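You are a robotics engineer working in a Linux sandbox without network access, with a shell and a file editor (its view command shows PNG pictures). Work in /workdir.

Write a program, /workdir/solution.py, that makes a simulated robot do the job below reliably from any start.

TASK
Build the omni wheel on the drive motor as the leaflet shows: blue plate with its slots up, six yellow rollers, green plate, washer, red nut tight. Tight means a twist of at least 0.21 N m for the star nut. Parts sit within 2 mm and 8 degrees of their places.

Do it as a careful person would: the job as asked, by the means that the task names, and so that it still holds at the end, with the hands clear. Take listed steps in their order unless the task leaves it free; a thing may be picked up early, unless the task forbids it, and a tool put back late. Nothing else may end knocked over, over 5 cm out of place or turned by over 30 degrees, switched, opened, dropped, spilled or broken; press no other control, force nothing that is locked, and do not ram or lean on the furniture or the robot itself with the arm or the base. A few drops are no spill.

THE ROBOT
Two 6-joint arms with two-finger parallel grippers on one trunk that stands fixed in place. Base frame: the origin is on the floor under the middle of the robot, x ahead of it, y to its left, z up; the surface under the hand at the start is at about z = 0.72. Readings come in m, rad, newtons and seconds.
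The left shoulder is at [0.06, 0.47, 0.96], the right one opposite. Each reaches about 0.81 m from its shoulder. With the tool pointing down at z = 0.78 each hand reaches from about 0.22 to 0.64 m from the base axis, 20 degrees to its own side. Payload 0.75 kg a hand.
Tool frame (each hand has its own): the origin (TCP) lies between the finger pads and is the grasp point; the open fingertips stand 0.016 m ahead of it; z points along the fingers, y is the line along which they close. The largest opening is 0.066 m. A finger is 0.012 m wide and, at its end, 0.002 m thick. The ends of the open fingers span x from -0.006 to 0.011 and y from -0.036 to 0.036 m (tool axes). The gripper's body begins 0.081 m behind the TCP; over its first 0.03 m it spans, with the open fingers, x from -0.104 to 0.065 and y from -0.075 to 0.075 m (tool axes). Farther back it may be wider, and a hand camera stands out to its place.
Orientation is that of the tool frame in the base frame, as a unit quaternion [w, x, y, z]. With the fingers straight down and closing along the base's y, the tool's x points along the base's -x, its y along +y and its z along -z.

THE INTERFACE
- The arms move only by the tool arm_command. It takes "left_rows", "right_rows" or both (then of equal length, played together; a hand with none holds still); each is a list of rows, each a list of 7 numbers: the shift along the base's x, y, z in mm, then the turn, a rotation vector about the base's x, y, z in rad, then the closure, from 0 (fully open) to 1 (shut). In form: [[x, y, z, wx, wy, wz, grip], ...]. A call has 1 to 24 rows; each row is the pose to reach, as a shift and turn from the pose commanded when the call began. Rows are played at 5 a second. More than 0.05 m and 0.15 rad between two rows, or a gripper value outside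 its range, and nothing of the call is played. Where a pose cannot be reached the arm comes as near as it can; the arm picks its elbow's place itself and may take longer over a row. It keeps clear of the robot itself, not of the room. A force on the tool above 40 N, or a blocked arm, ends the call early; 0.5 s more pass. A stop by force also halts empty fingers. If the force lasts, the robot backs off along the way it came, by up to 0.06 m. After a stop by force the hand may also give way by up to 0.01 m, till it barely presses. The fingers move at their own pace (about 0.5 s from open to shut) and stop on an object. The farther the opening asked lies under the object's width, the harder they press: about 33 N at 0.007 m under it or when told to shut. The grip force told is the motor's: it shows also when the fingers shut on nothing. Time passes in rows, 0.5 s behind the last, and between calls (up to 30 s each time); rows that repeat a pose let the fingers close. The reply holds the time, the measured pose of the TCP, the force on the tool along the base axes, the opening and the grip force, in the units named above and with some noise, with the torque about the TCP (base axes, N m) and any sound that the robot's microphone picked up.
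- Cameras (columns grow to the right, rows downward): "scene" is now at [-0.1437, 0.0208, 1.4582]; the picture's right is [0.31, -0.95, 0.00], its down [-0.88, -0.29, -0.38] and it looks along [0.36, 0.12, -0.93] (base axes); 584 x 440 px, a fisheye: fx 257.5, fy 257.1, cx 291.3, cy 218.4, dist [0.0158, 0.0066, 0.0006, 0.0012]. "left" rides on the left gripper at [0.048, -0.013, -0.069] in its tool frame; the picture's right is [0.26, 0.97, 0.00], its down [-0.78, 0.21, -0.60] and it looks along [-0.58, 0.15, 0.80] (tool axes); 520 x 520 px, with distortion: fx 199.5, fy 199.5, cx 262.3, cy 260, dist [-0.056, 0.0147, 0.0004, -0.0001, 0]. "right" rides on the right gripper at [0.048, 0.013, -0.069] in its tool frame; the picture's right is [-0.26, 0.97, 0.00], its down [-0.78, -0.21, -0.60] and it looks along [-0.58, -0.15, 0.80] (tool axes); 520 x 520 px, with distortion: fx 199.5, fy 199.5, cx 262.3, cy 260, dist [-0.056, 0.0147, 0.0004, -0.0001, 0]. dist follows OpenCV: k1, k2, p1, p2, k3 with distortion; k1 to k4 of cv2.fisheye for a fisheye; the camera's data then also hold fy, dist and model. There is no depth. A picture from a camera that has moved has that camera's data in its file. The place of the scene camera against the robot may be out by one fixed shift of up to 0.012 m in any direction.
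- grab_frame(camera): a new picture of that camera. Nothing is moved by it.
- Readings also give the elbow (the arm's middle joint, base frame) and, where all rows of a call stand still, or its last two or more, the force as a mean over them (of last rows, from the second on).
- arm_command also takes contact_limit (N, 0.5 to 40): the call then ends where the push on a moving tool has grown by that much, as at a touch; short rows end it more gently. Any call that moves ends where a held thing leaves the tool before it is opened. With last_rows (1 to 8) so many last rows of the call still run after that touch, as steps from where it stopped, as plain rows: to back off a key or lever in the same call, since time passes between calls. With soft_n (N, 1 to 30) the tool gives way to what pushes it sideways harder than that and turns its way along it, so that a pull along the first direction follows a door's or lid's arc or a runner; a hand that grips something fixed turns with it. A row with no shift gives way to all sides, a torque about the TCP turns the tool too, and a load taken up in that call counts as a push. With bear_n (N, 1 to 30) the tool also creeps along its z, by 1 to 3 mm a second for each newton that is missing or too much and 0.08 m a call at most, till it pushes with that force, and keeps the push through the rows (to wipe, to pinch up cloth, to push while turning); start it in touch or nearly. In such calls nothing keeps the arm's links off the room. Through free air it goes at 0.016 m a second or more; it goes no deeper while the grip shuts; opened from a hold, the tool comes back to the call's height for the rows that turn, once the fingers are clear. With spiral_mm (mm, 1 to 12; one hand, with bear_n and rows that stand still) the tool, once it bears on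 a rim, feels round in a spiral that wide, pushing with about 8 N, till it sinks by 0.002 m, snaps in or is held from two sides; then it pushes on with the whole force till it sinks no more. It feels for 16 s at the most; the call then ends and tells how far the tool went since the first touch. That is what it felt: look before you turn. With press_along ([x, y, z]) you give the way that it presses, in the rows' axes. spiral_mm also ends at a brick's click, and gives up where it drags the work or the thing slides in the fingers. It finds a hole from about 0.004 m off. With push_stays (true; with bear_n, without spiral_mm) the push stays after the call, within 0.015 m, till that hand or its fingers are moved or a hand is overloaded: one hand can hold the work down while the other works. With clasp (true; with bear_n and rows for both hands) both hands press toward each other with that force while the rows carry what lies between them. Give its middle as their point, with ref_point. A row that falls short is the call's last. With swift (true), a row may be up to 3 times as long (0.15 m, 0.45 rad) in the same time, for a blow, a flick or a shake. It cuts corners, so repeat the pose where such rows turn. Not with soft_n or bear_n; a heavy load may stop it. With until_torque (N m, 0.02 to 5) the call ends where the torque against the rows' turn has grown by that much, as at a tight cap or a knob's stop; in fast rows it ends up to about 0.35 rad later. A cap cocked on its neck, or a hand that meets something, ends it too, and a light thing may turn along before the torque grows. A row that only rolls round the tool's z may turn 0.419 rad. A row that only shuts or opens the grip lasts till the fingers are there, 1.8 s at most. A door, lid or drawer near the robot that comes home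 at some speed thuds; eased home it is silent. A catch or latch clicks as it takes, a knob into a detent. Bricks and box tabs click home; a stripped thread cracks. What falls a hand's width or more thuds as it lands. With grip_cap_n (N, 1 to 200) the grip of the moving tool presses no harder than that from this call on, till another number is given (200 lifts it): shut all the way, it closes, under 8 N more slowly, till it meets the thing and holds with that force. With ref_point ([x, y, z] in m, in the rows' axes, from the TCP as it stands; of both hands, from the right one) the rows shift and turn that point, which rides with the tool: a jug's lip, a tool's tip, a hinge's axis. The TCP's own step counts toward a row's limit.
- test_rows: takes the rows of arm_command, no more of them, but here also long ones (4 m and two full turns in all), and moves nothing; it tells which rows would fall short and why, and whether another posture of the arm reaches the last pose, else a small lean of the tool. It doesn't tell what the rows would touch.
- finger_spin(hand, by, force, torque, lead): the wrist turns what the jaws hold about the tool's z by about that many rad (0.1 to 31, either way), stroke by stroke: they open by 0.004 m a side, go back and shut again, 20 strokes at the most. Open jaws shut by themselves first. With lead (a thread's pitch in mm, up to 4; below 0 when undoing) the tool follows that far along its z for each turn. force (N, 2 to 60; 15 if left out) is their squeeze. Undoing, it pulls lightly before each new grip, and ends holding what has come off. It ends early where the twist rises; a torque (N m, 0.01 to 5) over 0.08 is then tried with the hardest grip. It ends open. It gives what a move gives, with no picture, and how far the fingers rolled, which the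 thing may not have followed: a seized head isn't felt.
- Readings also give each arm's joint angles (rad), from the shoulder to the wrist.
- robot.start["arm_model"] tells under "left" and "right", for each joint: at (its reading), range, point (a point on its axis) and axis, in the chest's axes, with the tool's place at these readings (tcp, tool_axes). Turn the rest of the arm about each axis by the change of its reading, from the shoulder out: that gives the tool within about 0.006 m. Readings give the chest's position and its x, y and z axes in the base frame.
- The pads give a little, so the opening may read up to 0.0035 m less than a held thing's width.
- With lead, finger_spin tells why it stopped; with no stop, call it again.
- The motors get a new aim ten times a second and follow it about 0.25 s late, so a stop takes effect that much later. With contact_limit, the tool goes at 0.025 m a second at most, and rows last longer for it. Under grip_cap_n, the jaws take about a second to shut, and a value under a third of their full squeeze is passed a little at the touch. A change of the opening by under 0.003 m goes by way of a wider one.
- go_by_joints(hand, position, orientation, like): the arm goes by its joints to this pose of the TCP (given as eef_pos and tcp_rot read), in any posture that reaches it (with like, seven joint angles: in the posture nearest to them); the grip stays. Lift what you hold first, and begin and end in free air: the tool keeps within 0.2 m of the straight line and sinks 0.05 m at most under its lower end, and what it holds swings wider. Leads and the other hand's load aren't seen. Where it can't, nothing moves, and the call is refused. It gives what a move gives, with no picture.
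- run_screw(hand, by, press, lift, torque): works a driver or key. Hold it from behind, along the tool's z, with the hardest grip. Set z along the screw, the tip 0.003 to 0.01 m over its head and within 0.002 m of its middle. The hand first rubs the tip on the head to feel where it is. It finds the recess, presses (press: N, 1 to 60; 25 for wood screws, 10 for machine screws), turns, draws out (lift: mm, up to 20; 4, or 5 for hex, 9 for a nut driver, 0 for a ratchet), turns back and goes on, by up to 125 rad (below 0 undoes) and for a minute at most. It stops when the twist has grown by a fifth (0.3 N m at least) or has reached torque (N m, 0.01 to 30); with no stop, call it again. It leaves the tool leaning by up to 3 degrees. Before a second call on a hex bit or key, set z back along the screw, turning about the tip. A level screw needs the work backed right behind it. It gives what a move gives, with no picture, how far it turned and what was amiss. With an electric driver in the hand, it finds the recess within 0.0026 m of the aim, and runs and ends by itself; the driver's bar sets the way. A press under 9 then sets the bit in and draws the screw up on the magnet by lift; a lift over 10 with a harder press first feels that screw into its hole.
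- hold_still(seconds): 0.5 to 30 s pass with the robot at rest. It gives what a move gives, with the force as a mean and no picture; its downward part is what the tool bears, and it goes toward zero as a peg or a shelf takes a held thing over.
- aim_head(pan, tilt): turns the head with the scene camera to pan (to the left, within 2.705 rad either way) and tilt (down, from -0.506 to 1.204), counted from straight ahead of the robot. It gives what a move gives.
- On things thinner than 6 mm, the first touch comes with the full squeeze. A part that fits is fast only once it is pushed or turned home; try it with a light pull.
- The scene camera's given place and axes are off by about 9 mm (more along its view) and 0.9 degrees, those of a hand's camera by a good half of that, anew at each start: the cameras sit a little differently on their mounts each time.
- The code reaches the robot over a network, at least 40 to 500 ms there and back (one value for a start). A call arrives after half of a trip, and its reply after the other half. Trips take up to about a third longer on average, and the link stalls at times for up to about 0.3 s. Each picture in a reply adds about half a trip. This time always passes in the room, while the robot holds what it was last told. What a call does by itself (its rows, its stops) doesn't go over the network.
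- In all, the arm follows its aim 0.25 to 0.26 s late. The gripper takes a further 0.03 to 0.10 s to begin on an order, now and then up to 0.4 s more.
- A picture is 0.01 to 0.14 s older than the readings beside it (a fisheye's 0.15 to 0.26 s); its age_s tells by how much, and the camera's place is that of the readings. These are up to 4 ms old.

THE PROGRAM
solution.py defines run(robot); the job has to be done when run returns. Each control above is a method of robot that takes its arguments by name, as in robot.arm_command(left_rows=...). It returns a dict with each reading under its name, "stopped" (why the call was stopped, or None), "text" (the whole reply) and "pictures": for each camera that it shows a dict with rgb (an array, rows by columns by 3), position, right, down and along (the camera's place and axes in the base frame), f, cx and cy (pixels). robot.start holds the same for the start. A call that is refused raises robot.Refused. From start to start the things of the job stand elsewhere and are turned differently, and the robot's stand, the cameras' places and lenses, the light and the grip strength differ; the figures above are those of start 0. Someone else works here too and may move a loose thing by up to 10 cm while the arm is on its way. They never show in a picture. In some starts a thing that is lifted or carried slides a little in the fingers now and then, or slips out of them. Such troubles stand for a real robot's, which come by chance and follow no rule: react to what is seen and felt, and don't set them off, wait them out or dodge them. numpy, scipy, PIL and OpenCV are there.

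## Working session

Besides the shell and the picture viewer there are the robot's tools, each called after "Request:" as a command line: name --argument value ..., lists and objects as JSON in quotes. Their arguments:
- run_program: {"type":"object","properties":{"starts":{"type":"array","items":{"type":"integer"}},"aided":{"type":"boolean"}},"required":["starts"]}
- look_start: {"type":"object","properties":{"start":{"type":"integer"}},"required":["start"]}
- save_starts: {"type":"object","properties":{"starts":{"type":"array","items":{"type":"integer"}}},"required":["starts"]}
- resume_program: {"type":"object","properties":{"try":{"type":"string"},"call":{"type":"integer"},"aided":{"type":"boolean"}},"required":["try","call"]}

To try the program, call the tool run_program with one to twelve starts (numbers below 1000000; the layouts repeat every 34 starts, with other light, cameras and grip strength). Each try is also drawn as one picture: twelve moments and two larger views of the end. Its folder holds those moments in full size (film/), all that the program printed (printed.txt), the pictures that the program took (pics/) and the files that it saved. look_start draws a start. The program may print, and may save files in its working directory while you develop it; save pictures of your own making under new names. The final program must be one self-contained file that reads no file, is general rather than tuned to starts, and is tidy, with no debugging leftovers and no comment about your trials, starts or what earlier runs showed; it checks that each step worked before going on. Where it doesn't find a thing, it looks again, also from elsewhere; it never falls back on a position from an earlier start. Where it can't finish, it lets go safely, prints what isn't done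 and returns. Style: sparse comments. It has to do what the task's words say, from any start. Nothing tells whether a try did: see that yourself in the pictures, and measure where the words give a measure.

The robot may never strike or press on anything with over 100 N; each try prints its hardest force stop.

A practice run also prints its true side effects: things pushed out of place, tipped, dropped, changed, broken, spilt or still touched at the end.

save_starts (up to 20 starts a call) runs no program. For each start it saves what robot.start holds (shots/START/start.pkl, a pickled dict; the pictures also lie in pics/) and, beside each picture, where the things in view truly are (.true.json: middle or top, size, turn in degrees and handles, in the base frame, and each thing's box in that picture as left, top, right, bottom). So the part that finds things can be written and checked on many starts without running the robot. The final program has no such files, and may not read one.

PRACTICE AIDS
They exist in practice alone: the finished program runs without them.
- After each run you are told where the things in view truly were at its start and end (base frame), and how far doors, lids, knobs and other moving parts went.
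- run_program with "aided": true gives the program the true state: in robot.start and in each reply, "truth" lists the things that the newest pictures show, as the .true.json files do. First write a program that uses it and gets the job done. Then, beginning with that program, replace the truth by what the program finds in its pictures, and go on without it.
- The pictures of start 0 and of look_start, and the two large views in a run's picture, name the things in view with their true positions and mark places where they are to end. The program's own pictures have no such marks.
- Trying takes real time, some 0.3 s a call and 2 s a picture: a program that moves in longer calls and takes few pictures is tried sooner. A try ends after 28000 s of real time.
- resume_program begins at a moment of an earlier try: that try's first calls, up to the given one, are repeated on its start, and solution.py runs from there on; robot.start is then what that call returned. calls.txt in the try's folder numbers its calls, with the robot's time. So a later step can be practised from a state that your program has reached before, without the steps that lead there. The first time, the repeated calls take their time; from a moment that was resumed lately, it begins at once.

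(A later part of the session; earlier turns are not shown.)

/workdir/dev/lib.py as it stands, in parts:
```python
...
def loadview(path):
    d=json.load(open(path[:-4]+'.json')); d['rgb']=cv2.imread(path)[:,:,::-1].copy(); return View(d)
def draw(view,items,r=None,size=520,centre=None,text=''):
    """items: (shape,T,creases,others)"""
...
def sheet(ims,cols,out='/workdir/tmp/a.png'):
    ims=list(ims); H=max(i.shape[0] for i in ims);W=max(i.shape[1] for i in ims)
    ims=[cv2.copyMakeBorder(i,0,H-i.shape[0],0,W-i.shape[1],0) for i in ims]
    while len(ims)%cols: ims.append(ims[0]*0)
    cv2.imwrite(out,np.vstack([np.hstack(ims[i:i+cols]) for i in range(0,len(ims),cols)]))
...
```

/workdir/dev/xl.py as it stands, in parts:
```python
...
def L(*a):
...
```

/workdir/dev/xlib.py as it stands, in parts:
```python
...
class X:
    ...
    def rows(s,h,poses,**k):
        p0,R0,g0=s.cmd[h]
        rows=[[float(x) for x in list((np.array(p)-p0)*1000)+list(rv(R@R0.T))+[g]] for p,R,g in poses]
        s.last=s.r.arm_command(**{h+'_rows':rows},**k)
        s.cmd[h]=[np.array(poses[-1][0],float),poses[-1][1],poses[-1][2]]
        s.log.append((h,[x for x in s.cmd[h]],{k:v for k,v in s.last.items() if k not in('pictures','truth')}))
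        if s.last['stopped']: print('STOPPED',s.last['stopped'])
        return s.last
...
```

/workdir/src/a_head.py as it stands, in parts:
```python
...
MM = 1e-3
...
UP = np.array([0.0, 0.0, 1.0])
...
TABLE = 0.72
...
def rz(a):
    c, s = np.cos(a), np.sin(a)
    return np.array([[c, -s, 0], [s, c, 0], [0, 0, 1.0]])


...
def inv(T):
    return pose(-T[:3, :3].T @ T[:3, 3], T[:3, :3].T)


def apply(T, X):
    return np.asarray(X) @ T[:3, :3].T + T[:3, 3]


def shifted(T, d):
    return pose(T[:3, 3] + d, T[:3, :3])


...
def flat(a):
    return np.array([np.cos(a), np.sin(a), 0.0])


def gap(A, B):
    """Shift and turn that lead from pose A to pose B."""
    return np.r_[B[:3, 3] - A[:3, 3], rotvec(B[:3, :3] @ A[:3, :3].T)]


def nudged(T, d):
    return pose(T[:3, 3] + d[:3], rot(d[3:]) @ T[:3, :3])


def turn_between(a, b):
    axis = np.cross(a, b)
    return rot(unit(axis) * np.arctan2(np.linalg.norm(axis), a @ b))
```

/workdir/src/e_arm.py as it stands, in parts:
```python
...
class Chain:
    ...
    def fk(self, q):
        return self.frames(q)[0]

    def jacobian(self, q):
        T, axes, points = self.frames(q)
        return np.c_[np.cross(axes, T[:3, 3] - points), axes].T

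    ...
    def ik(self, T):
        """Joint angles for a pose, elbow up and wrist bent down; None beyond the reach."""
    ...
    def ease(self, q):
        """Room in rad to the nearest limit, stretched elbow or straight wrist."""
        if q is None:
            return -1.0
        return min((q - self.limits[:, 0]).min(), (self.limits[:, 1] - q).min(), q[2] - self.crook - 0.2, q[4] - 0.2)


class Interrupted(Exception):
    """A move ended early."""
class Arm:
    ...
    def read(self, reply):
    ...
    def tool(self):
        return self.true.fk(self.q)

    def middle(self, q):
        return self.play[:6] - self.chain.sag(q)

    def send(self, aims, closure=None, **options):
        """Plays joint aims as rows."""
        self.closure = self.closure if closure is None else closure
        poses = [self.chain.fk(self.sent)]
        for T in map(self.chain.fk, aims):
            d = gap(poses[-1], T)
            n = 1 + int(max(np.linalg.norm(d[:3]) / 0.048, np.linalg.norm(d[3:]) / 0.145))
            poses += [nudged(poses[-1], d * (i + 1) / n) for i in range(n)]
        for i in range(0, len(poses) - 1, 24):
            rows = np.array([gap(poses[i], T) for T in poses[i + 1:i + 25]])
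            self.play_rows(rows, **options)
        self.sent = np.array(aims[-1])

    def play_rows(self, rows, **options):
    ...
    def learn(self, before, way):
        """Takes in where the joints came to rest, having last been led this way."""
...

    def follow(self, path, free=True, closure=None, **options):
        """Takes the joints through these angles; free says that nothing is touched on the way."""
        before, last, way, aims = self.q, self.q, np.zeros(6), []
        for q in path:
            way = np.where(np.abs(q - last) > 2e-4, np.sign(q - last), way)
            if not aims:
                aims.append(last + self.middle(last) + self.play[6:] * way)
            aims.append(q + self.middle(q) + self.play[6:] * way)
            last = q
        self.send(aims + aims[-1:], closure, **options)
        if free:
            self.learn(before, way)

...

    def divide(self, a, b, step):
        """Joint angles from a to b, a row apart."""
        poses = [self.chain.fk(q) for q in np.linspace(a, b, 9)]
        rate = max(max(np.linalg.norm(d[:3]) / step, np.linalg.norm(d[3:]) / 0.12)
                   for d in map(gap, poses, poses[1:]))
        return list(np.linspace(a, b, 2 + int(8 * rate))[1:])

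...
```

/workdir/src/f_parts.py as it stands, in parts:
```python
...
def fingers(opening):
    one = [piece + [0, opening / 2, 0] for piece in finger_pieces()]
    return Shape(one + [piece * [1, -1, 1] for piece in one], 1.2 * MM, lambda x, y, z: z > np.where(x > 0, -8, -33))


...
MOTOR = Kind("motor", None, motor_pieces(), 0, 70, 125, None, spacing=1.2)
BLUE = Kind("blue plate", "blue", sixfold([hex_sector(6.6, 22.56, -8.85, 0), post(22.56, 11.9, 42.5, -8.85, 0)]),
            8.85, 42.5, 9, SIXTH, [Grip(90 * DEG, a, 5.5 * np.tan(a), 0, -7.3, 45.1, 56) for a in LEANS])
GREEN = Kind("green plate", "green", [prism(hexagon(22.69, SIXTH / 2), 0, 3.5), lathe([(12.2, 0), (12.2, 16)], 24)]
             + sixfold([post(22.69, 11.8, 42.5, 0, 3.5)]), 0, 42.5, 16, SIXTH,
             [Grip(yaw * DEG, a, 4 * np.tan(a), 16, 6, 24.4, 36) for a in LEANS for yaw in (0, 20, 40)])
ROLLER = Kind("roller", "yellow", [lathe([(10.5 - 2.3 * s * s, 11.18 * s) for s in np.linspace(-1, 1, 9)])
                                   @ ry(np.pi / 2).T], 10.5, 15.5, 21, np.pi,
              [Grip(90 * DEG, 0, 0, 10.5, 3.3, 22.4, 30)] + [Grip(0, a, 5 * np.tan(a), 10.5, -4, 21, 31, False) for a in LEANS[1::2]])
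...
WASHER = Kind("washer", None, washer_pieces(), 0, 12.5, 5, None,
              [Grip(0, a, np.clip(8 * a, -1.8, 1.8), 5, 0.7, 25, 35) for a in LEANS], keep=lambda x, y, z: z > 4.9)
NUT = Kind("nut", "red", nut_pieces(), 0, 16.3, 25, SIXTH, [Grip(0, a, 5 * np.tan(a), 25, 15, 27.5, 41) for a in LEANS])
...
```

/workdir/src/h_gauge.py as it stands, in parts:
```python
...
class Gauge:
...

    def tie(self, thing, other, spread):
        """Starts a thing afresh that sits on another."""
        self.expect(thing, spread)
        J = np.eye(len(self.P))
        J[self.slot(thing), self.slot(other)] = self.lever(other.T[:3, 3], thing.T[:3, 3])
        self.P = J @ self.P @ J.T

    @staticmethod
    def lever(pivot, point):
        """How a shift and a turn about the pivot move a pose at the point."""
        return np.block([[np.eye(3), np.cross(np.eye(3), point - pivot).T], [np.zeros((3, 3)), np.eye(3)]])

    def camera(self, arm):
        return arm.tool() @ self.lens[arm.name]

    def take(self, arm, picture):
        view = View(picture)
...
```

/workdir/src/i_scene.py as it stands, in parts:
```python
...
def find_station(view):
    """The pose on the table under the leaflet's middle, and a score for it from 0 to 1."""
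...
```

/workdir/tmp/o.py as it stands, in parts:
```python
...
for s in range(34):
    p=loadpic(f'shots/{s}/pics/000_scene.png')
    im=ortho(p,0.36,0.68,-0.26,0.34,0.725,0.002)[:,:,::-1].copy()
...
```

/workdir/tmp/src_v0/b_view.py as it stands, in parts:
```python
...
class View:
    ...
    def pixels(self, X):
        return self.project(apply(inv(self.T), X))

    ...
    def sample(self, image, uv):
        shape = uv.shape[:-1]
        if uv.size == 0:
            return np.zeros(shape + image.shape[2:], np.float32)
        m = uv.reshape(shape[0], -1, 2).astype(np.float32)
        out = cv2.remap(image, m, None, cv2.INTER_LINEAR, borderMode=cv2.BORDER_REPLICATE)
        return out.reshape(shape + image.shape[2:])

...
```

View /workdir/start0/pics/000_scene.png

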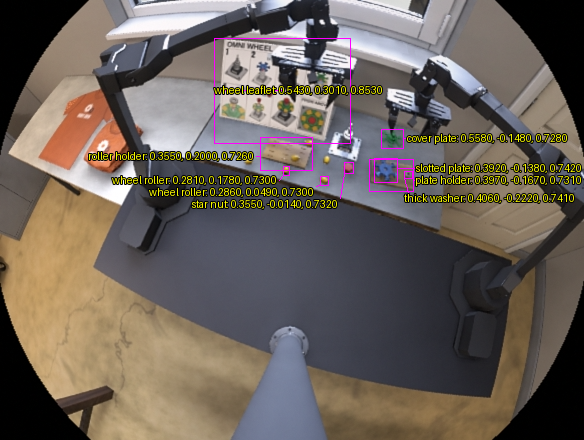

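```bash
cd /workdir && for s in 0 31; do echo == $s; grep -v '^ *File\|^  *[a-z~^]' runs/010_start$s/log.txt | cut -c1-190; done; ls runs/010_start0/pics
```

```text
== 0
   0      fit#0 fingers pic 0 share 0.98 n 91 odd 5 blur 11.8 d [3.1, 7.3, 5.7, -0.1, -0.2, -0.3]
   2      fit#1 fingers pic 0 share 0.98 n 103 odd 1 blur 12.0 d [3.8, 0.0, -3.0, 0.2, 0.2, -0.1]
   6    10 leads {'blue plate': [[0.401, -0.138, 0.728]], 'roller': [[0.335, 0.163, 0.735], [0.28, 0.176, 0.735], [0.278, 0.303, 0.735], [0.362, 0.062, 0.735], [0.412, 0.137, 0.734], [0.284,
   6    10 checkpoint
   8      fit#2 motor pic 8 share 0.82 n 282 odd 2 blur 18.3 d [4.3, 2.0, 2.5, -1.8, -0.6, 0.8]
  10      fit#3 motor pic 10 share 0.78 n 286 odd 2 blur 1.3 d [0.4, 1.1, 0.5, -0.1, 0.2, 0.2]
  12      fit#4 motor pic 12 share 0.81 n 315 odd 5 blur 1.7 d [0.5, 1.2, -1.1, -0.5, -0.1, -0.2]
  14      fit#5 blue plate pic 14 share 0.86 n 144 odd 19 blur 7.5 d [-0.8, 7.9, -11.4, 0.5, 28.5, -38.7]
  14    27 spotted blue plate@[386.9, -139.4, 742.2] yaw 47.9 tilt 0.8 | err [-5.1, -1.4, 0.2] yaw -1.1 tilt 0
  14      fit#6 green plate pic 14 share 0.91 n 33 odd 22 blur 3.7 d [-19.7, 3.9, 8.1, 0.2, 16.3, -23.2]
  14    27 spotted green plate@[548.1, -145.4, 726.5] yaw 29.8 tilt 0.6 | err [-9.9, 2.6, -1.5] yaw -1.2 tilt 0
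  14      fit#7 nut pic 14 share 0.99 n 15 odd 7 blur 3.5 d [3.1, 3.0, 11.5, 0.0, 12.9, -17.6]
  14    27 spotted nut@[342.9, -9.9, 729.6] yaw 22.2 tilt 0.2 | err [-12.1, 4.1, -2.4] yaw -0.8 tilt 0
  14      fit#8 roller pic 14 share 0.34 n 6 odd 1 blur 2.8 d [-3.6, -1.3, -4.1, -1.2, 3.6, -5.4]
  14    27 rings [(1.52, array([ 0.395, -0.218,  0.742])), (1.27, array([ 0.397, -0.222,  0.732])), (0.96, array([ 0.4  , -0.225,  0.722])), (0.62, array([0.281, 0.021, 0.742])), (0.57, arra
  14      fit#9 washer pic 14 share 0.93 n 38 odd 1 blur 3.9 d [1.6, 2.6, -4.0, -0.1, -0.3, -1.4]
  14    27 spotted washer@[393.7, -216.6, 746.1] yaw 1.0 tilt 1.1 | err [-12.3, 5.4, 5.1] yaw 0.0 tilt 0
  14      fit#10 washer pic 14 share 0.00 n 0 odd 0 blur 3.5 d [0.0, 0.0, 0.0, 0.0, 0.0, 0.0]
  14      fit#11 washer pic 14 share 0.00 n 0 odd 0 blur 3.4 d [0.0, 0.0, 0.0, 0.0, 0.0, 0.0]
  14      fit#12 washer pic 14 share 0.40 n 11 odd 0 blur 2.9 d [6.8, -3.0, 5.7, 0.1, 0.7, -0.8]
  14    27 choose [[1.9]]
  14    27 plan right blue plate@[380.6, -134.9, 741.6] yaw 49.7 tilt 0.9 | err [-11.4, 3.1, -0.4] yaw 0.7 tilt 0 3 0
  17      fit#13 blue plate pic 17 share 0.90 n 205 odd 2 blur 1.9 d [1.0, -0.7, -0.6, 0.4, 0.1, 0.5]
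  17    36 seen blue plate@[380.7, -134.6, 741.2] yaw 49.6 tilt 0.8 | err [-11.3, 3.4, -0.8] yaw 0.6 tilt 0
  19      fit#14 blue plate pic 19 share 0.88 n 198 odd 1 blur 1.0 d [0.0, 0.2, -0.1, -0.3, 0.4, 0.2]
  19    38 seen blue plate@[380.8, -134.7, 741.3] yaw 49.8 tilt 0.3 | err [-11.2, 3.3, -0.7] yaw 0.8 tilt 0
  27    48 at grip [0.1, 0.4, 0.3, 0.2, -0.1, -0.0]
  28    49 closed 0.0445 32.9
  30      fit#15 blue plate pic 30 share 0.87 n 183 odd 2 blur 2.5 d [0.2, 1.6, -0.2, -0.3, -0.0, 0.4]
  30    51 held [0.8, -0.2, -0.7, 49.3, 0.9, 173.0] blue plate@[380.5, -136.1, 780.3] yaw 49.5 tilt 0.3 | err [-11.5, 2.9, -0.7] yaw 0.5 tilt 0
  30    51 checkpoint
  32      fit#16 blue plate pic 32 share 0.81 n 172 odd 0 blur 0.9 d [-0.0, -0.0, -0.2, -0.3, 0.1, 0.1]
  32    57 held [1.0, -0.2, -0.8, 48.8, 1.0, 173.2] blue plate@[435.4, 19.5, 859.5] yaw 150.5 tilt 0.5 | err [-12.6, 3.5, -0.5] yaw 0.5 tilt 0
  32      fit#17 motor pic 32 share 0.78 n 211 odd 1 blur 1.9 d [-0.3, -1.2, -0.9, 0.0, -0.1, 0.0]
  32    57 off 0.056 [1.4, -1.3, -0.6, -0.6, 0.0, -0.2]
  36      fit#18 blue plate pic 36 share 0.82 n 169 odd 0 blur 0.9 d [0.0, 0.1, -0.1, 0.1, -0.0, 0.0]
  36    62 held [1.0, -0.2, -0.9, 48.9, 1.0, 173.2] blue plate@[437.6, 17.2, 832.2] yaw 150.2 tilt 0.1 | err [-12.4, 3.2, 0.2] yaw 0.2 tilt 0
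  36      fit#19 motor pic 36 share 0.76 n 230 odd 1 blur 0.4 d [-0.2, 0.4, -0.4, -0.1, -0.1, -0.0]
  36    62 off 0.028 [-0.5, 1.1, -0.4, -0.0, -0.1, 0.1]
  41    69 probe 0.02 [0.1, 1.0, 2.3, 0.5, -0.4, 0.2]
  41    69 trouble the blue plate doesn't go down
  41    69 Traceback (most recent call last):
<run_path>.Trouble: the blue plate doesn't go down

During handling of the above exception, another exception occurred:

Traceback (most recent call last):
RuntimeError: recover

== 31
   0      fit#0 fingers pic 0 share 1.00 n 106 odd 5 blur 11.8 d [-1.7, 5.4, -4.3, 0.4, -0.5, 0.4]
   2      fit#1 fingers pic 0 share 0.98 n 110 odd 5 blur 11.9 d [-1.5, 2.3, -8.1, -0.2, 0.6, -0.2]
   6     9 leads {'blue plate': [[0.361, -0.138, 0.728]], 'roller': [[0.362, -0.006, 0.735], [0.388, 0.052, 0.735], [0.32, 0.042, 0.735], [0.377, 0.294, 0.735], [0.33, 0.3, 0.735], [0.471, -
   6     9 checkpoint
   8      fit#2 motor pic 8 share 0.88 n 306 odd 1 blur 18.2 d [-8.3, -6.6, -5.7, -0.1, -1.0, 0.9]
  10      fit#3 motor pic 10 share 0.84 n 322 odd 5 blur 1.5 d [0.5, 2.4, 0.9, -1.0, 0.2, 0.0]
  12      fit#4 motor pic 12 share 0.83 n 314 odd 3 blur 1.5 d [-1.1, 0.9, 0.8, -0.3, 0.1, 0.0]
  14      fit#5 blue plate pic 14 share 0.82 n 143 odd 2 blur 7.4 d [1.0, 8.5, -9.9, 0.6, 0.1, -0.5]
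  14    26 spotted blue plate@[351.1, -148.4, 741.4] yaw 0.5 tilt 0.6 | err [0.1, -1.4, -0.6] yaw 0.5 tilt 0
  14      fit#6 green plate pic 14 share 0.06 n 3 odd 1 blur 3.7 d [-3.7, 3.8, 5.5, 0.2, -0.1, 0.3]
  14      fit#7 roller pic 14 share 0.92 n 13 odd 2 blur 4.0 d [-2.0, -0.9, 7.0, 0.4, 7.3, -10.1]
  14    26 spotted roller@[471.2, -145.6, 728.6] yaw 12.4 tilt 0.4 | err [0.2, -0.6, -2.4] yaw -1.6 tilt 58
  14    26 rings [(1.47, array([ 0.38 , -0.227,  0.742])), (1.36, array([ 0.384, -0.231,  0.732])), (1.05, array([ 0.388, -0.235,  0.722])), (0.7, array([ 0.471, -0.083,  0.742])), (0.69, ar
  14      fit#8 washer pic 14 share 0.89 n 34 odd 0 blur 3.9 d [-1.7, -1.0, 1.6, -0.3, -0.5, -0.6]
  14    26 spotted washer@[381.1, -228.0, 739.6] yaw 0.2 tilt 0.8 | err [0.1, -1.0, -1.4] yaw -0.0 tilt 0
  14      fit#9 washer pic 14 share 0.00 n 0 odd 0 blur 3.3 d [0.0, 0.0, 0.0, 0.0, 0.0, 0.0]
  14      fit#10 washer pic 14 share 0.54 n 11 odd 0 blur 3.2 d [0.6, -0.5, -1.2, 0.1, 0.1, -0.4]
  14    26 choose [[1.5]]
  14    26 plan right blue plate@[351.2, -148.0, 741.6] yaw 0.4 tilt 0.6 | err [0.2, -1.0, -0.4] yaw 0.4 tilt 0 2 0
  17      fit#11 blue plate pic 17 share 0.90 n 204 odd 1 blur 1.9 d [-0.8, 0.4, -0.6, 0.3, 0.2, 0.1]
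  17    34 seen blue plate@[351.0, -148.1, 742.4] yaw 0.4 tilt 0.4 | err [-0.0, -1.1, 0.4] yaw 0.4 tilt 0
  20      fit#12 blue plate pic 20 share 0.84 n 186 odd 3 blur 1.9 d [-1.1, 0.8, 0.4, 0.5, -0.1, -0.2]
  20    42 seen blue plate@[351.1, -147.7, 742.2] yaw 0.3 tilt 0.5 | err [0.1, -0.7, 0.2] yaw 0.3 tilt 0
  22      fit#13 blue plate pic 22 share 0.89 n 216 odd 0 blur 1.1 d [0.1, -0.1, 0.0, -0.2, 0.2, 0.1]
  22    44 seen blue plate@[351.1, -147.7, 742.1] yaw 0.4 tilt 0.6 | err [0.1, -0.7, 0.1] yaw 0.4 tilt 0
  29    52 at grip [0.8, -0.6, 0.7, -0.3, -0.0, 0.0]
  30    54 closed 0.0449 21.4
  32      fit#14 blue plate pic 32 share 0.89 n 210 odd 1 blur 2.6 d [-0.2, 0.3, -0.9, -0.3, 0.5, -0.1]
  32    56 held [2.6, -2.0, -1.2, 8.0, 0.0, 59.2] blue plate@[350.8, -147.9, 778.5] yaw 1.0 tilt 0.9 | err [-0.2, -0.9, 0.5] yaw 1.0 tilt 0
  32    56 checkpoint
  34      fit#15 blue plate pic 34 share 0.83 n 197 odd 1 blur 1.0 d [0.0, 0.0, -0.4, 0.1, -0.1, -0.0]
  34    62 held [2.7, -1.9, -1.4, 8.1, 0.1, 59.3] blue plate@[449.2, -35.3, 859.7] yaw -89.3 tilt 0.1 | err [0.2, -1.3, 0.7] yaw 0.7 tilt 1
  34      fit#16 motor pic 34 share 0.85 n 173 odd 0 blur 1.7 d [-0.6, -0.1, -0.2, 0.0, -0.1, 0.0]
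  34    62 off 0.056 [1.0, -0.5, 0.4, -0.1, 0.0, -0.6]
  37      fit#17 blue plate pic 37 share 0.85 n 193 odd 0 blur 1.0 d [0.0, -0.0, -0.1, -0.1, -0.0, -0.0]
  37    65 held [2.8, -1.8, -1.5, 8.1, 0.0, 59.3] blue plate@[451.7, -33.4, 834.4] yaw -90.2 tilt 0.5 | err [-0.3, -0.4, 0.4] yaw 0.8 tilt 1
  37      fit#18 motor pic 37 share 0.83 n 214 odd 1 blur 0.4 d [0.3, 0.2, -0.3, -0.1, -0.0, 0.1]
  37    65 off 0.028 [-1.8, -2.1, -2.0, -0.2, 0.4, 0.4]
  42      fit#19 blue plate pic 42 share 0.85 n 194 odd 0 blur 1.0 d [0.0, 0.0, -0.0, -0.0, 0.0, 0.1]
  42    70 held [2.8, -1.9, -1.5, 8.1, 0.0, 59.3] blue plate@[452.2, -34.0, 835.9] yaw -89.7 tilt 0.4 | err [0.2, -1.0, -0.1] yaw 0.3 tilt 1
  42      fit#20 motor pic 42 share 0.82 n 211 odd 1 blur 0.2 d [0.0, 0.3, -0.0, -0.1, 0.0, -0.0]
  42    70 off 0.028 [-2.3, -1.6, -3.6, -0.3, 0.1, -0.0]
  47      fit#21 blue plate pic 47 share 0.87 n 203 odd 2 blur 1.0 d [0.2, 0.0, 0.0, -0.0, -0.9, -0.1]
  47    75 held [2.7, -1.6, -1.5, 8.8, -0.2, 59.7] blue plate@[449.1, -37.0, 830.7] yaw -90.2 tilt 1.1 | err [0.1, -1.0, -0.3] yaw -0.2 tilt 1
  47      fit#22 motor pic 47 share 0.80 n 189 odd 1 blur 0.3 d [0.1, -0.1, -0.3, -0.0, 0.0, 0.1]
  47    75 off 0.028 [0.7, 1.2, 1.3, 0.9, 0.8, 0.4]
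  52    82 probe 0.02 [0.1, -0.2, 2.4, 0.2, -0.3, -0.1]
  52    82 trouble the blue plate doesn't go down
  52    82 Traceback (most recent call last):
<run_path>.Trouble: the blue plate doesn't go down

During handling of the above exception, another exception occurred:

Traceback (most recent call last):
RuntimeError: recover

000_left.json
000_left.png
000_right.json
000_right.png
000_scene.json
000_scene.png
007_scene.json
007_scene.png
010_right.json
010_right.png
012_right.json
012_right.png
015_right.json
015_right.png
017_right.json
017_right.png
021_right.json
021_right.png
024_right.json
024_right.png
037_right.json
037_right.png
040_right.json
040_right.png
044_right.json
044_right.png
```

View /workdir/runs/010_start0/film.png

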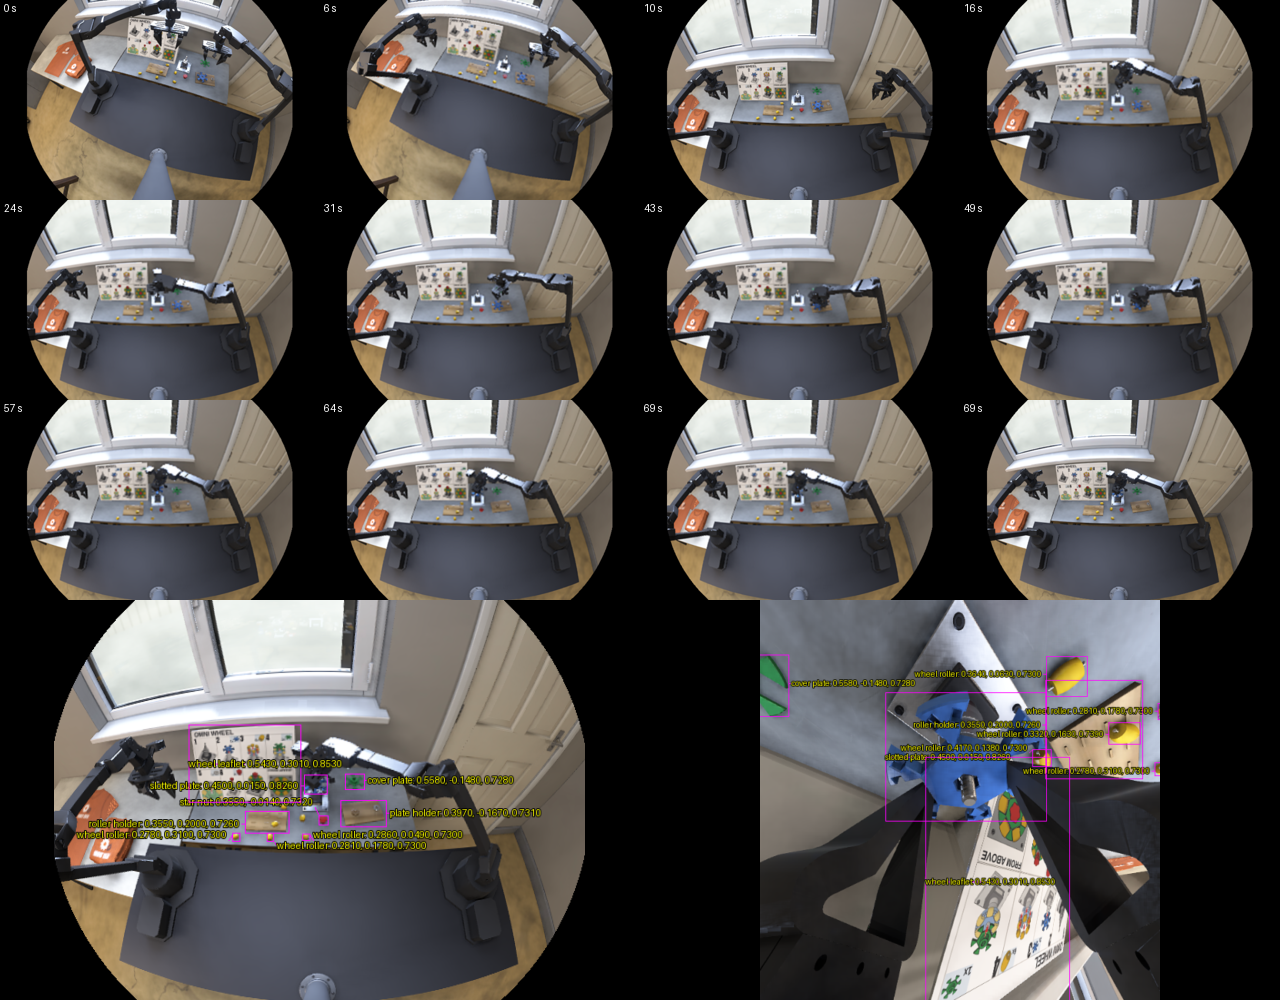

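```bash
cd /workdir && grep -v '^ *File\|^  *[a-z~^]' runs/010_start18/log.txt | cut -c1-190 | head -50; cat > tmp/t.py <<'E'
exec(open('dev/lib.py').read())
F,C=pickle.load(open('runs/010_start18/log.pkl','rb'))
pics=sorted(glob.glob('runs/010_start18/pics/*_left.png')+glob.glob('runs/010_start18/pics/*_right.png'))
print(pics)
E
python3 tmp/t.py
```

```text
   0      fit#0 fingers pic 0 share 0.97 n 85 odd 4 blur 11.8 d [-1.5, 2.4, 8.8, 0.1, -0.1, 0.2]
   2      fit#1 fingers pic 0 share 0.99 n 93 odd 1 blur 11.9 d [0.1, 2.6, 4.2, 0.2, 0.0, 0.1]
   6    10 leads {'blue plate': [[0.39, -0.101, 0.728]], 'roller': [[0.319, 0.072, 0.735], [0.376, 0.324, 0.734], [0.276, 0.125, 0.735], [0.382, 0.083, 0.735], [0.278, 0.283, 0.734], [0.337,
   6    10 checkpoint
   8      fit#2 motor pic 8 share 0.56 n 189 odd 1 blur 17.8 d [-14.9, -4.9, -3.2, 0.2, 1.2, -2.3]
  10      fit#3 motor pic 10 share 0.55 n 192 odd 5 blur 1.4 d [-0.3, 2.2, 1.6, -0.1, 0.3, -0.0]
  12      fit#4 motor pic 12 share 0.48 n 171 odd 4 blur 1.7 d [-3.0, -2.6, 1.3, 0.5, -0.5, -0.5]
  14      fit#5 motor pic 14 share 0.62 n 167 odd 3 blur 1.3 d [1.0, -3.3, -1.0, 0.5, 0.2, 0.0]
  16      fit#6 blue plate pic 16 share 0.85 n 128 odd 9 blur 7.2 d [0.9, 6.7, -9.5, 1.7, 21.8, -23.0]
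  16    34 spotted blue plate@[386.6, -112.3, 739.9] yaw 31.4 tilt 0.7 | err [2.6, -3.3, -2.1] yaw 1.4 tilt 0
  16      fit#7 green plate pic 16 share 0.94 n 41 odd 21 blur 3.7 d [-24.3, 1.7, 9.9, 1.4, 6.9, -7.8]
  16    34 spotted green plate@[531.7, -104.0, 724.1] yaw 13.2 tilt 1.2 | err [-3.3, 11.0, -3.9] yaw 4.2 tilt 0
  16      fit#8 nut pic 16 share 1.00 n 31 odd 1 blur 3.0 d [-3.3, -3.2, 6.5, 0.7, -1.8, 1.4]
  16    34 spotted nut@[541.3, -248.0, 730.3] yaw -2.2 tilt 0.8 | err [10.3, 12.0, -1.7] yaw 5.8 tilt 0
  16      fit#9 roller pic 16 share 0.81 n 17 odd 3 blur 3.5 d [9.5, -3.0, 11.8, 0.3, -10.3, 12.6]
  16    34 spotted roller@[304.4, 62.3, 724.4] yaw -16.1 tilt 1.4 | err [-15.6, -1.7, -5.6] yaw 15.9 tilt 0
  16      fit#10 roller pic 16 share 0.80 n 17 odd 3 blur 3.2 d [1.6, -1.9, 5.3, -2.4, 9.4, -13.5]
  16    34 spotted roller@[330.1, -6.8, 729.6] yaw 16.2 tilt 3.8 | err [-9.9, -4.8, -0.4] yaw -0.8 tilt 0
  16      fit#11 roller pic 16 share 0.43 n 11 odd 0 blur 2.5 d [3.2, -1.7, 1.7, -2.0, 2.9, -4.8]
  16    34 rings [(1.45, array([ 0.373, -0.192,  0.742])), (1.22, array([ 0.376, -0.194,  0.732])), (0.95, array([ 0.377, -0.196,  0.722])), (0.87, array([ 0.513, -0.232,  0.742])), (0.84, a
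  16      fit#12 washer pic 16 share 0.83 n 38 odd 0 blur 3.9 d [-0.4, 0.1, -0.3, -0.2, -0.2, 0.0]
  16    34 spotted washer@[373.5, -191.9, 741.7] yaw -0.2 tilt 0.2 | err [4.5, 0.1, 0.7] yaw -0.0 tilt 0
  16      fit#13 washer pic 16 share 0.00 n 0 odd 0 blur 3.3 d [0.0, 0.0, 0.0, 0.0, 0.0, 0.0]
  16      fit#14 washer pic 16 share 0.46 n 9 odd 1 blur 2.6 d [-8.8, -1.4, 10.2, 0.6, -0.4, 0.7]
  16    34 choose [[1.9]]
  16    34 plan right blue plate@[382.0, -107.1, 740.0] yaw 34.3 tilt 0.8 | err [-2.0, 1.9, -2.0] yaw 4.3 tilt 0 3 0
  19      fit#15 blue plate pic 19 share 0.88 n 177 odd 12 blur 2.1 d [-1.2, 3.7, 1.3, -0.5, -0.3, -0.7]
  19    44 seen blue plate@[382.0, -106.3, 739.9] yaw 34.2 tilt 0.4 | err [-2.0, 2.7, -2.1] yaw 4.2 tilt 0
  21      fit#16 blue plate pic 21 share 0.85 n 170 odd 1 blur 1.0 d [-0.1, -0.3, -0.2, -0.0, -0.0, 0.1]
  21    47 seen blue plate@[382.1, -106.5, 739.8] yaw 34.1 tilt 0.4 | err [-1.9, 2.5, -2.2] yaw 4.1 tilt 0
  26    54 at grip [0.2, -0.3, 0.3, -0.0, -0.2, -0.4]
  27    56 closed 0.0445 32.8
  29      fit#17 blue plate pic 29 share 0.87 n 162 odd 0 blur 2.3 d [-0.1, -0.3, -0.1, -0.6, 0.7, 0.2]
  29    58 held [0.7, -0.0, -0.4, -0.3, -0.3, -0.1] blue plate@[382.3, -106.6, 777.0] yaw 34.1 tilt 0.5 | err [-1.7, 2.4, -2.0] yaw 5.1 tilt 1
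  29    58 checkpoint
  31      fit#18 blue plate pic 31 share 0.85 n 159 odd 0 blur 0.9 d [-0.0, -0.1, -0.2, -0.1, 0.0, 0.0]
  31    63 held [0.8, -0.0, -0.4, -0.3, -0.4, -0.1] blue plate@[443.9, 15.3, 858.6] yaw -32.2 tilt 0.6 | err [-2.1, 2.3, -4.4] yaw 4.8 tilt 1
  31      fit#19 motor pic 31 share 0.37 n 115 odd 8 blur 1.7 d [-4.0, 0.1, -0.2, 0.2, -0.1, -0.6]
  31    63 off 0.056 [0.3, 0.6, 0.3, -0.4, 0.3, 0.1]
  33      fit#20 blue plate pic 33 share 0.82 n 149 odd 0 blur 0.9 d [-0.0, 0.0, -0.1, -0.2, 0.0, -0.0]
  33    66 held [0.9, -0.0, -0.5, -0.3, -0.5, -0.1] blue plate@[446.1, 17.1, 831.9] yaw -32.0 tilt 0.6 | err [-1.9, 2.1, -4.1] yaw 4.0 tilt 1
  33      fit#21 motor pic 33 share 0.34 n 109 odd 10 blur 1.9 d [-4.7, -3.9, -0.1, 0.5, -0.3, -0.3]
  33    66 off 0.028 [-1.9, -1.1, -1.0, -0.3, 0.4, -0.1]
  38    74 probe 0.02 [1.3, -0.1, 1.3, -0.1, -0.3, -0.1]
  39    76 probe 0 [3.5, 0.6, 10.9, 0.3, -0.5, -0.1]
  39    76 trouble the blue plate doesn't go down
  39    76 Traceback (most recent call last):
<run_path>.Trouble: the blue plate doesn't go down

During handling of the above exception, another exception occurred:
['runs/010_start18/pics/000_left.png', 'runs/010_start18/pics/000_right.png', 'runs/010_start18/pics/010_right.png', 'runs/010_start18/pics/012_right.png', 'runs/010_start18/pics/015_right.png', 'runs/010_start18/pics/017_right.png', 'runs/010_start18/pics/020_right.png', 'runs/010_start18/pics/024_right.png', 'runs/010_start18/pics/027_right.png', 'runs/010_start18/pics/036_right.png', 'runs/010_start18/pics/039_right.png', 'runs/010_start18/pics/041_right.png']
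```

```bash
cd /workdir && cat >> dev/lib.py <<'E'
KINDS={k.name:k for k in (MOTOR,BLUE,GREEN,ROLLER,WASHER,NUT)}
def loadrun(run):
    """fits, calls, {call number: picture path}"""
    F,C=pickle.load(open(f'/workdir/runs/{run}/log.pkl','rb'))
    files=sorted((f for f in glob.glob(f'/workdir/runs/{run}/pics/*.png') if not os.path.basename(f).startswith('000')),key=lambda f:int(os.path.basename(f).split('_')[0]))
    grabs=[c[0] for c in C if c[1]=='grab_frame']
    return F,C,dict(zip(grabs[::-1],files[::-1]))
def showfits(run,ids,cols=3,size=440,r=None):
    F,C,P=loadrun(run); ims=[]
    for i in ids:
        f=F[i]; v=loadview(P[f['n']] if f['n'] else f"/workdir/runs/{run}/pics/000_{f['cam']}.png")
        fg=fingers(f['opening']); shape=KINDS[f['name']].shape if f['name'] in KINDS else fg
        oth=[(fg,inv(f['lens']))]+[(KINDS[n].shape,inv(f['camera'])@T) for n,T in f['others'] if np.linalg.norm((inv(f['camera'])@T-f['T'])[:3,3])<0.15] if shape is not fg else []
        ims.append(draw(v,[(shape,f['T'],oth)],size=size,r=r,text=f"#{i} {f['name']} {f['share']:.2f}"))
    sheet(ims,cols)
E
cat > tmp/t.py <<'E'
exec(open('dev/lib.py').read())
showfits('010_start18',[2,3,4,5,19,21])
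E
python3 tmp/t.py
```

```text
(no output)
```

View /workdir/tmp/a.png

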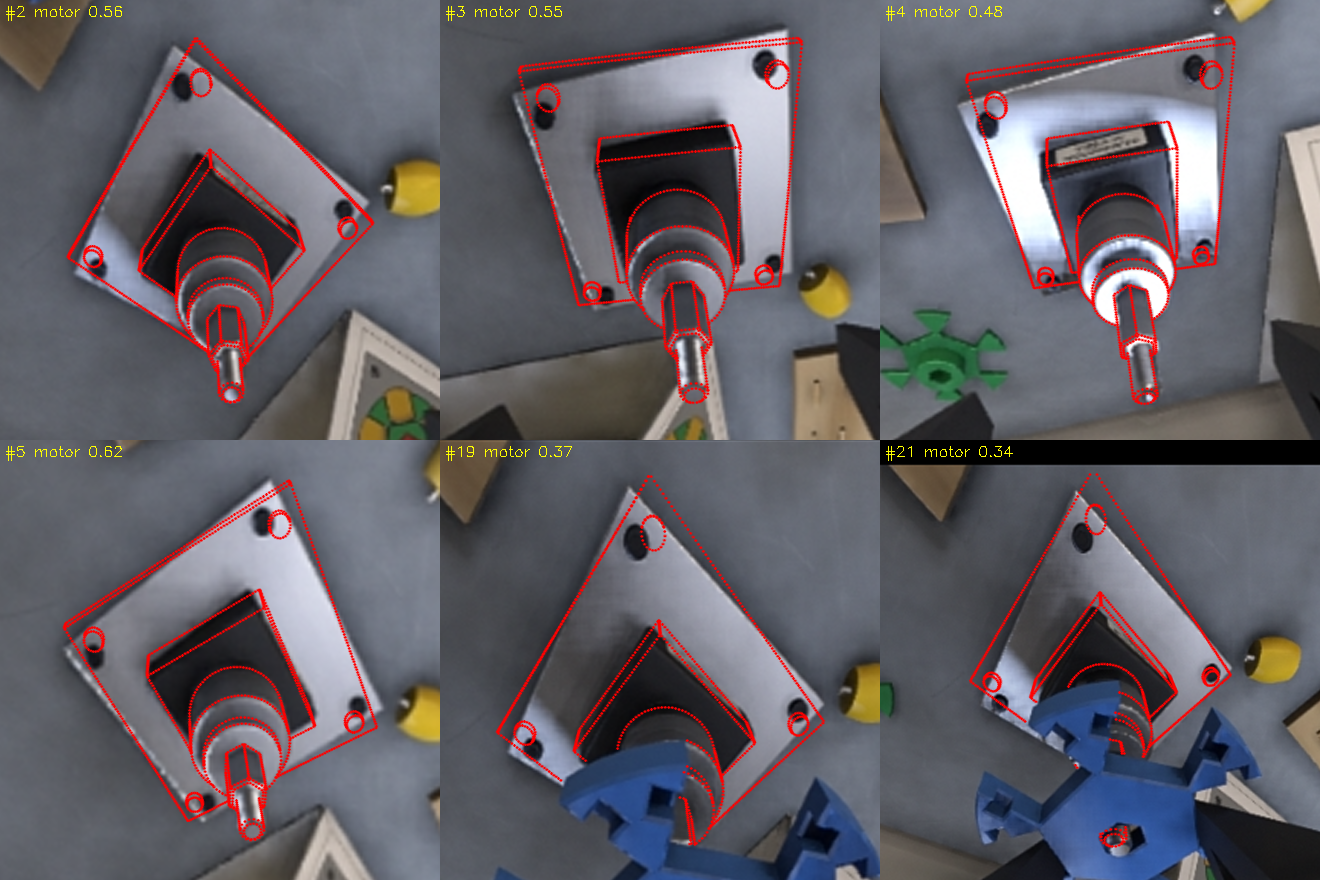

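```bash
cd /workdir && python3 - <<'E'
s=open('src/e_arm.py').read()
a=s.index("    def follow(self, path"); b=s.index("    def divide(")
new='''    def follow(self, path, free=True, **options):
        """Takes the joints through these angles; free says that nothing is touched on the way."""
        before, last, way, aims = self.q, self.q, np.zeros(6), []
        for q in path:
            way = np.where(np.abs(q - last) > 2e-4, np.sign(q - last), way)
            if not aims:
                aims.append(last + self.middle(last) + self.play[6:] * way)
            aims.append(q + self.middle(q) + self.play[6:] * way)
            last = q
        self.send(aims, **options)
        L("follow", self, path[-1])
        if free:
            self.learn(before, way)

    def angles(self, T):
        q = self.true.ik(T)
        if self.chain.ease(q) < -0.1:
            raise Interrupted("out of reach")
        return q

    def line(self, poses, pace):
        """Joint angles along straight lines through these true poses of the tool."""
        path = []
        for A, B in zip([self.tool()] + poses, poses):
            d = gap(A, B)
            n = 1 + int(max(np.linalg.norm(d[:3]) / pace, np.linalg.norm(d[3:]) / 0.06))
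            path += [self.angles(nudged(A, d * (i + 1) / n)) for i in range(n)]
        return path

    def glide(self, *poses, pace=0.008, free=True):
        self.follow(self.line(list(poses), pace), free)

    def slide(self, goal, point, pace=0.004, free=True):
        """Takes a point of the tool to the goal without commanding a turn, which is the most exact way."""
        step, start = goal - apply(self.tool(), point), self.chain.fk(self.sent)
        aim = self.chain.ik(shifted(start, step))
        if aim is None:
            raise Interrupted("out of reach")
        q = self.q + aim - self.sent
        end = self.true.fk(q)
        J = lever(end[:3, 3], apply(end, point)) @ self.true.jacobian(q)
        miss = np.r_[apply(end, point) - goal, 0, 0, 0]
        per_shift = np.linalg.inv(self.chain.jacobian(aim))[:, :3]
        slack, half = aim - self.q - self.middle(q), self.play[6:]
        grid, extra = np.mgrid[-1:1:21j, -1:1:21j, -1:1:21j].reshape(3, -1).T * [2.5, 8, 5] @ rz(q[0]).T * MM, 0
        for scale in (1, 0.2, 0.04):
            extras = extra + scale * grid
            pull = slack + extras @ per_shift.T
            moved = pull - np.clip(pull, -half, half)
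            off = (miss + (self.q + moved - q) @ J.T) * [1, 1, 0.5, 0.02, 0.02, 0.02]
            best = np.argmin((off ** 2).sum(1) + ((0.03 * extras) ** 2).sum(1))
            extra = extras[best]
        aim, before = self.chain.ik(shifted(start, step + extra)), self.q
        if aim is None:
            raise Interrupted("out of reach")
        n = 1 + int(np.linalg.norm(step) / pace)
        self.play_rows(np.outer(np.minimum(np.arange(1, n + 2) / n, 1), np.r_[step + extra, 0, 0, 0]))
        self.sent = aim
        L("slide", self, before, moved[best], step, extra, apply(self.tool(), point) - goal)
        if free:
            self.learn(before, np.sign(moved[best]))

    def slant(self, T):
        """The drift per height of a descent to T that leaves the most room for correcting it.

        Neither the shoulder nor the elbow should have to turn back on the way."""
        q = self.angles(T)
        rates = np.linalg.inv(self.true.jacobian(q))[1:3, :3]
        outward = flat(q[0])
        bounds = (rates @ UP) / (rates @ outward)
        drift = (max([-0.3, *bounds[bounds < 0]]) + min([0.3, *bounds[bounds >= 0]])) / 2
        return -outward * np.clip(drift, -0.12, 0.12)

'''
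s=s[:a]+new+s[b:]
s=s.replace('''    def send(self, aims, closure=None, **options):
        """Plays joint aims as rows."""
        self.closure = self.closure if closure is None else closure
''','''    def send(self, aims, **options):
        """Plays joint aims as rows."""
''')
open('src/e_arm.py','w').write(s)

s=open('src/h_gauge.py').read()
a=s.index("    @staticmethod\n    def lever"); b=s.index("    def camera(")
s=s[:a]+s[b:]; s=s.replace("self.lever(","lever(")
open('src/h_gauge.py','w').write(s)
s=open('src/a_head.py').read()
s=s.replace('''def turn_between(''','''def lever(pivot, point):
    """How a shift and a turn about the pivot move a pose at the point."""
    return np.block([[np.eye(3), np.cross(np.eye(3), point - pivot).T], [np.zeros((3, 3)), np.eye(3)]])


def turn_between(''')
open('src/a_head.py','w').write(s)
E
grep -n "trim\|inch\|glide" src/*.py
```

```text
src/e_arm.py:206:    def glide(self, *poses, pace=0.008, free=True):
src/k_job.py:260:        arm.glide(shifted(thing.T @ way, brink * UP))
src/k_job.py:262:        arm.trim(shifted(thing.T @ way, brink * UP), 0.8 * MM)
src/k_job.py:263:        arm.glide(thing.T @ way, 0.005)
src/k_job.py:264:        arm.trim(thing.T @ way, 0.5 * MM)
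src/k_job.py:276:        arm.glide(shifted(arm.tool(), HOVER * UP), free=False)
src/k_job.py:312:                arm.glide(aim(up), 0.008)
src/k_job.py:317:                arm.trim(aim(up), (0.25 if up == seat.looks[-1] else 1) * MM)
src/k_job.py:321:            arm.glide(shifted(aim(up), -0.7 * MM * UP), 0.004, free=False)
src/k_job.py:334:        arm.glide(shifted(arm.tool(), max(seat.looks[0], HOVER) * UP), 0.008, free=False)
```

```bash
cd /workdir && cat > tmp/t.py <<'E'
exec(open('dev/lib.py').read())
ims=[]
for s in [1,2,4,5,8,11,12,13,15,16,17,19,20,27,7,21]:
    v=loadview(f'shots/{s}/pics/000_scene.png'); st,sc=find_station(v); sh=(TABLE-st[2,3])*UP; st=shifted(st,sh); v.T=shifted(v.T,sh)
    xs=np.arange(0.12,-0.33,-0.0028); ys=np.arange(0.27,-0.69,-0.0028)
    X=np.stack(np.meshgrid(xs,ys,[0],indexing='ij'),-1)[:,:,0]
    im=v.sample(v.rgb,v.pixels(apply(st,X)))
    im=np.clip(im,0,255).astype(np.uint8)[:,:,::-1].copy(); cv2.putText(im,f'{s} {st[:2,3].round(2)}',(4,14),0,0.45,(0,255,255),1); ims.append(im)
sheet(ims,4)
E
python3 tmp/t.py
```

```text
(no output)
```

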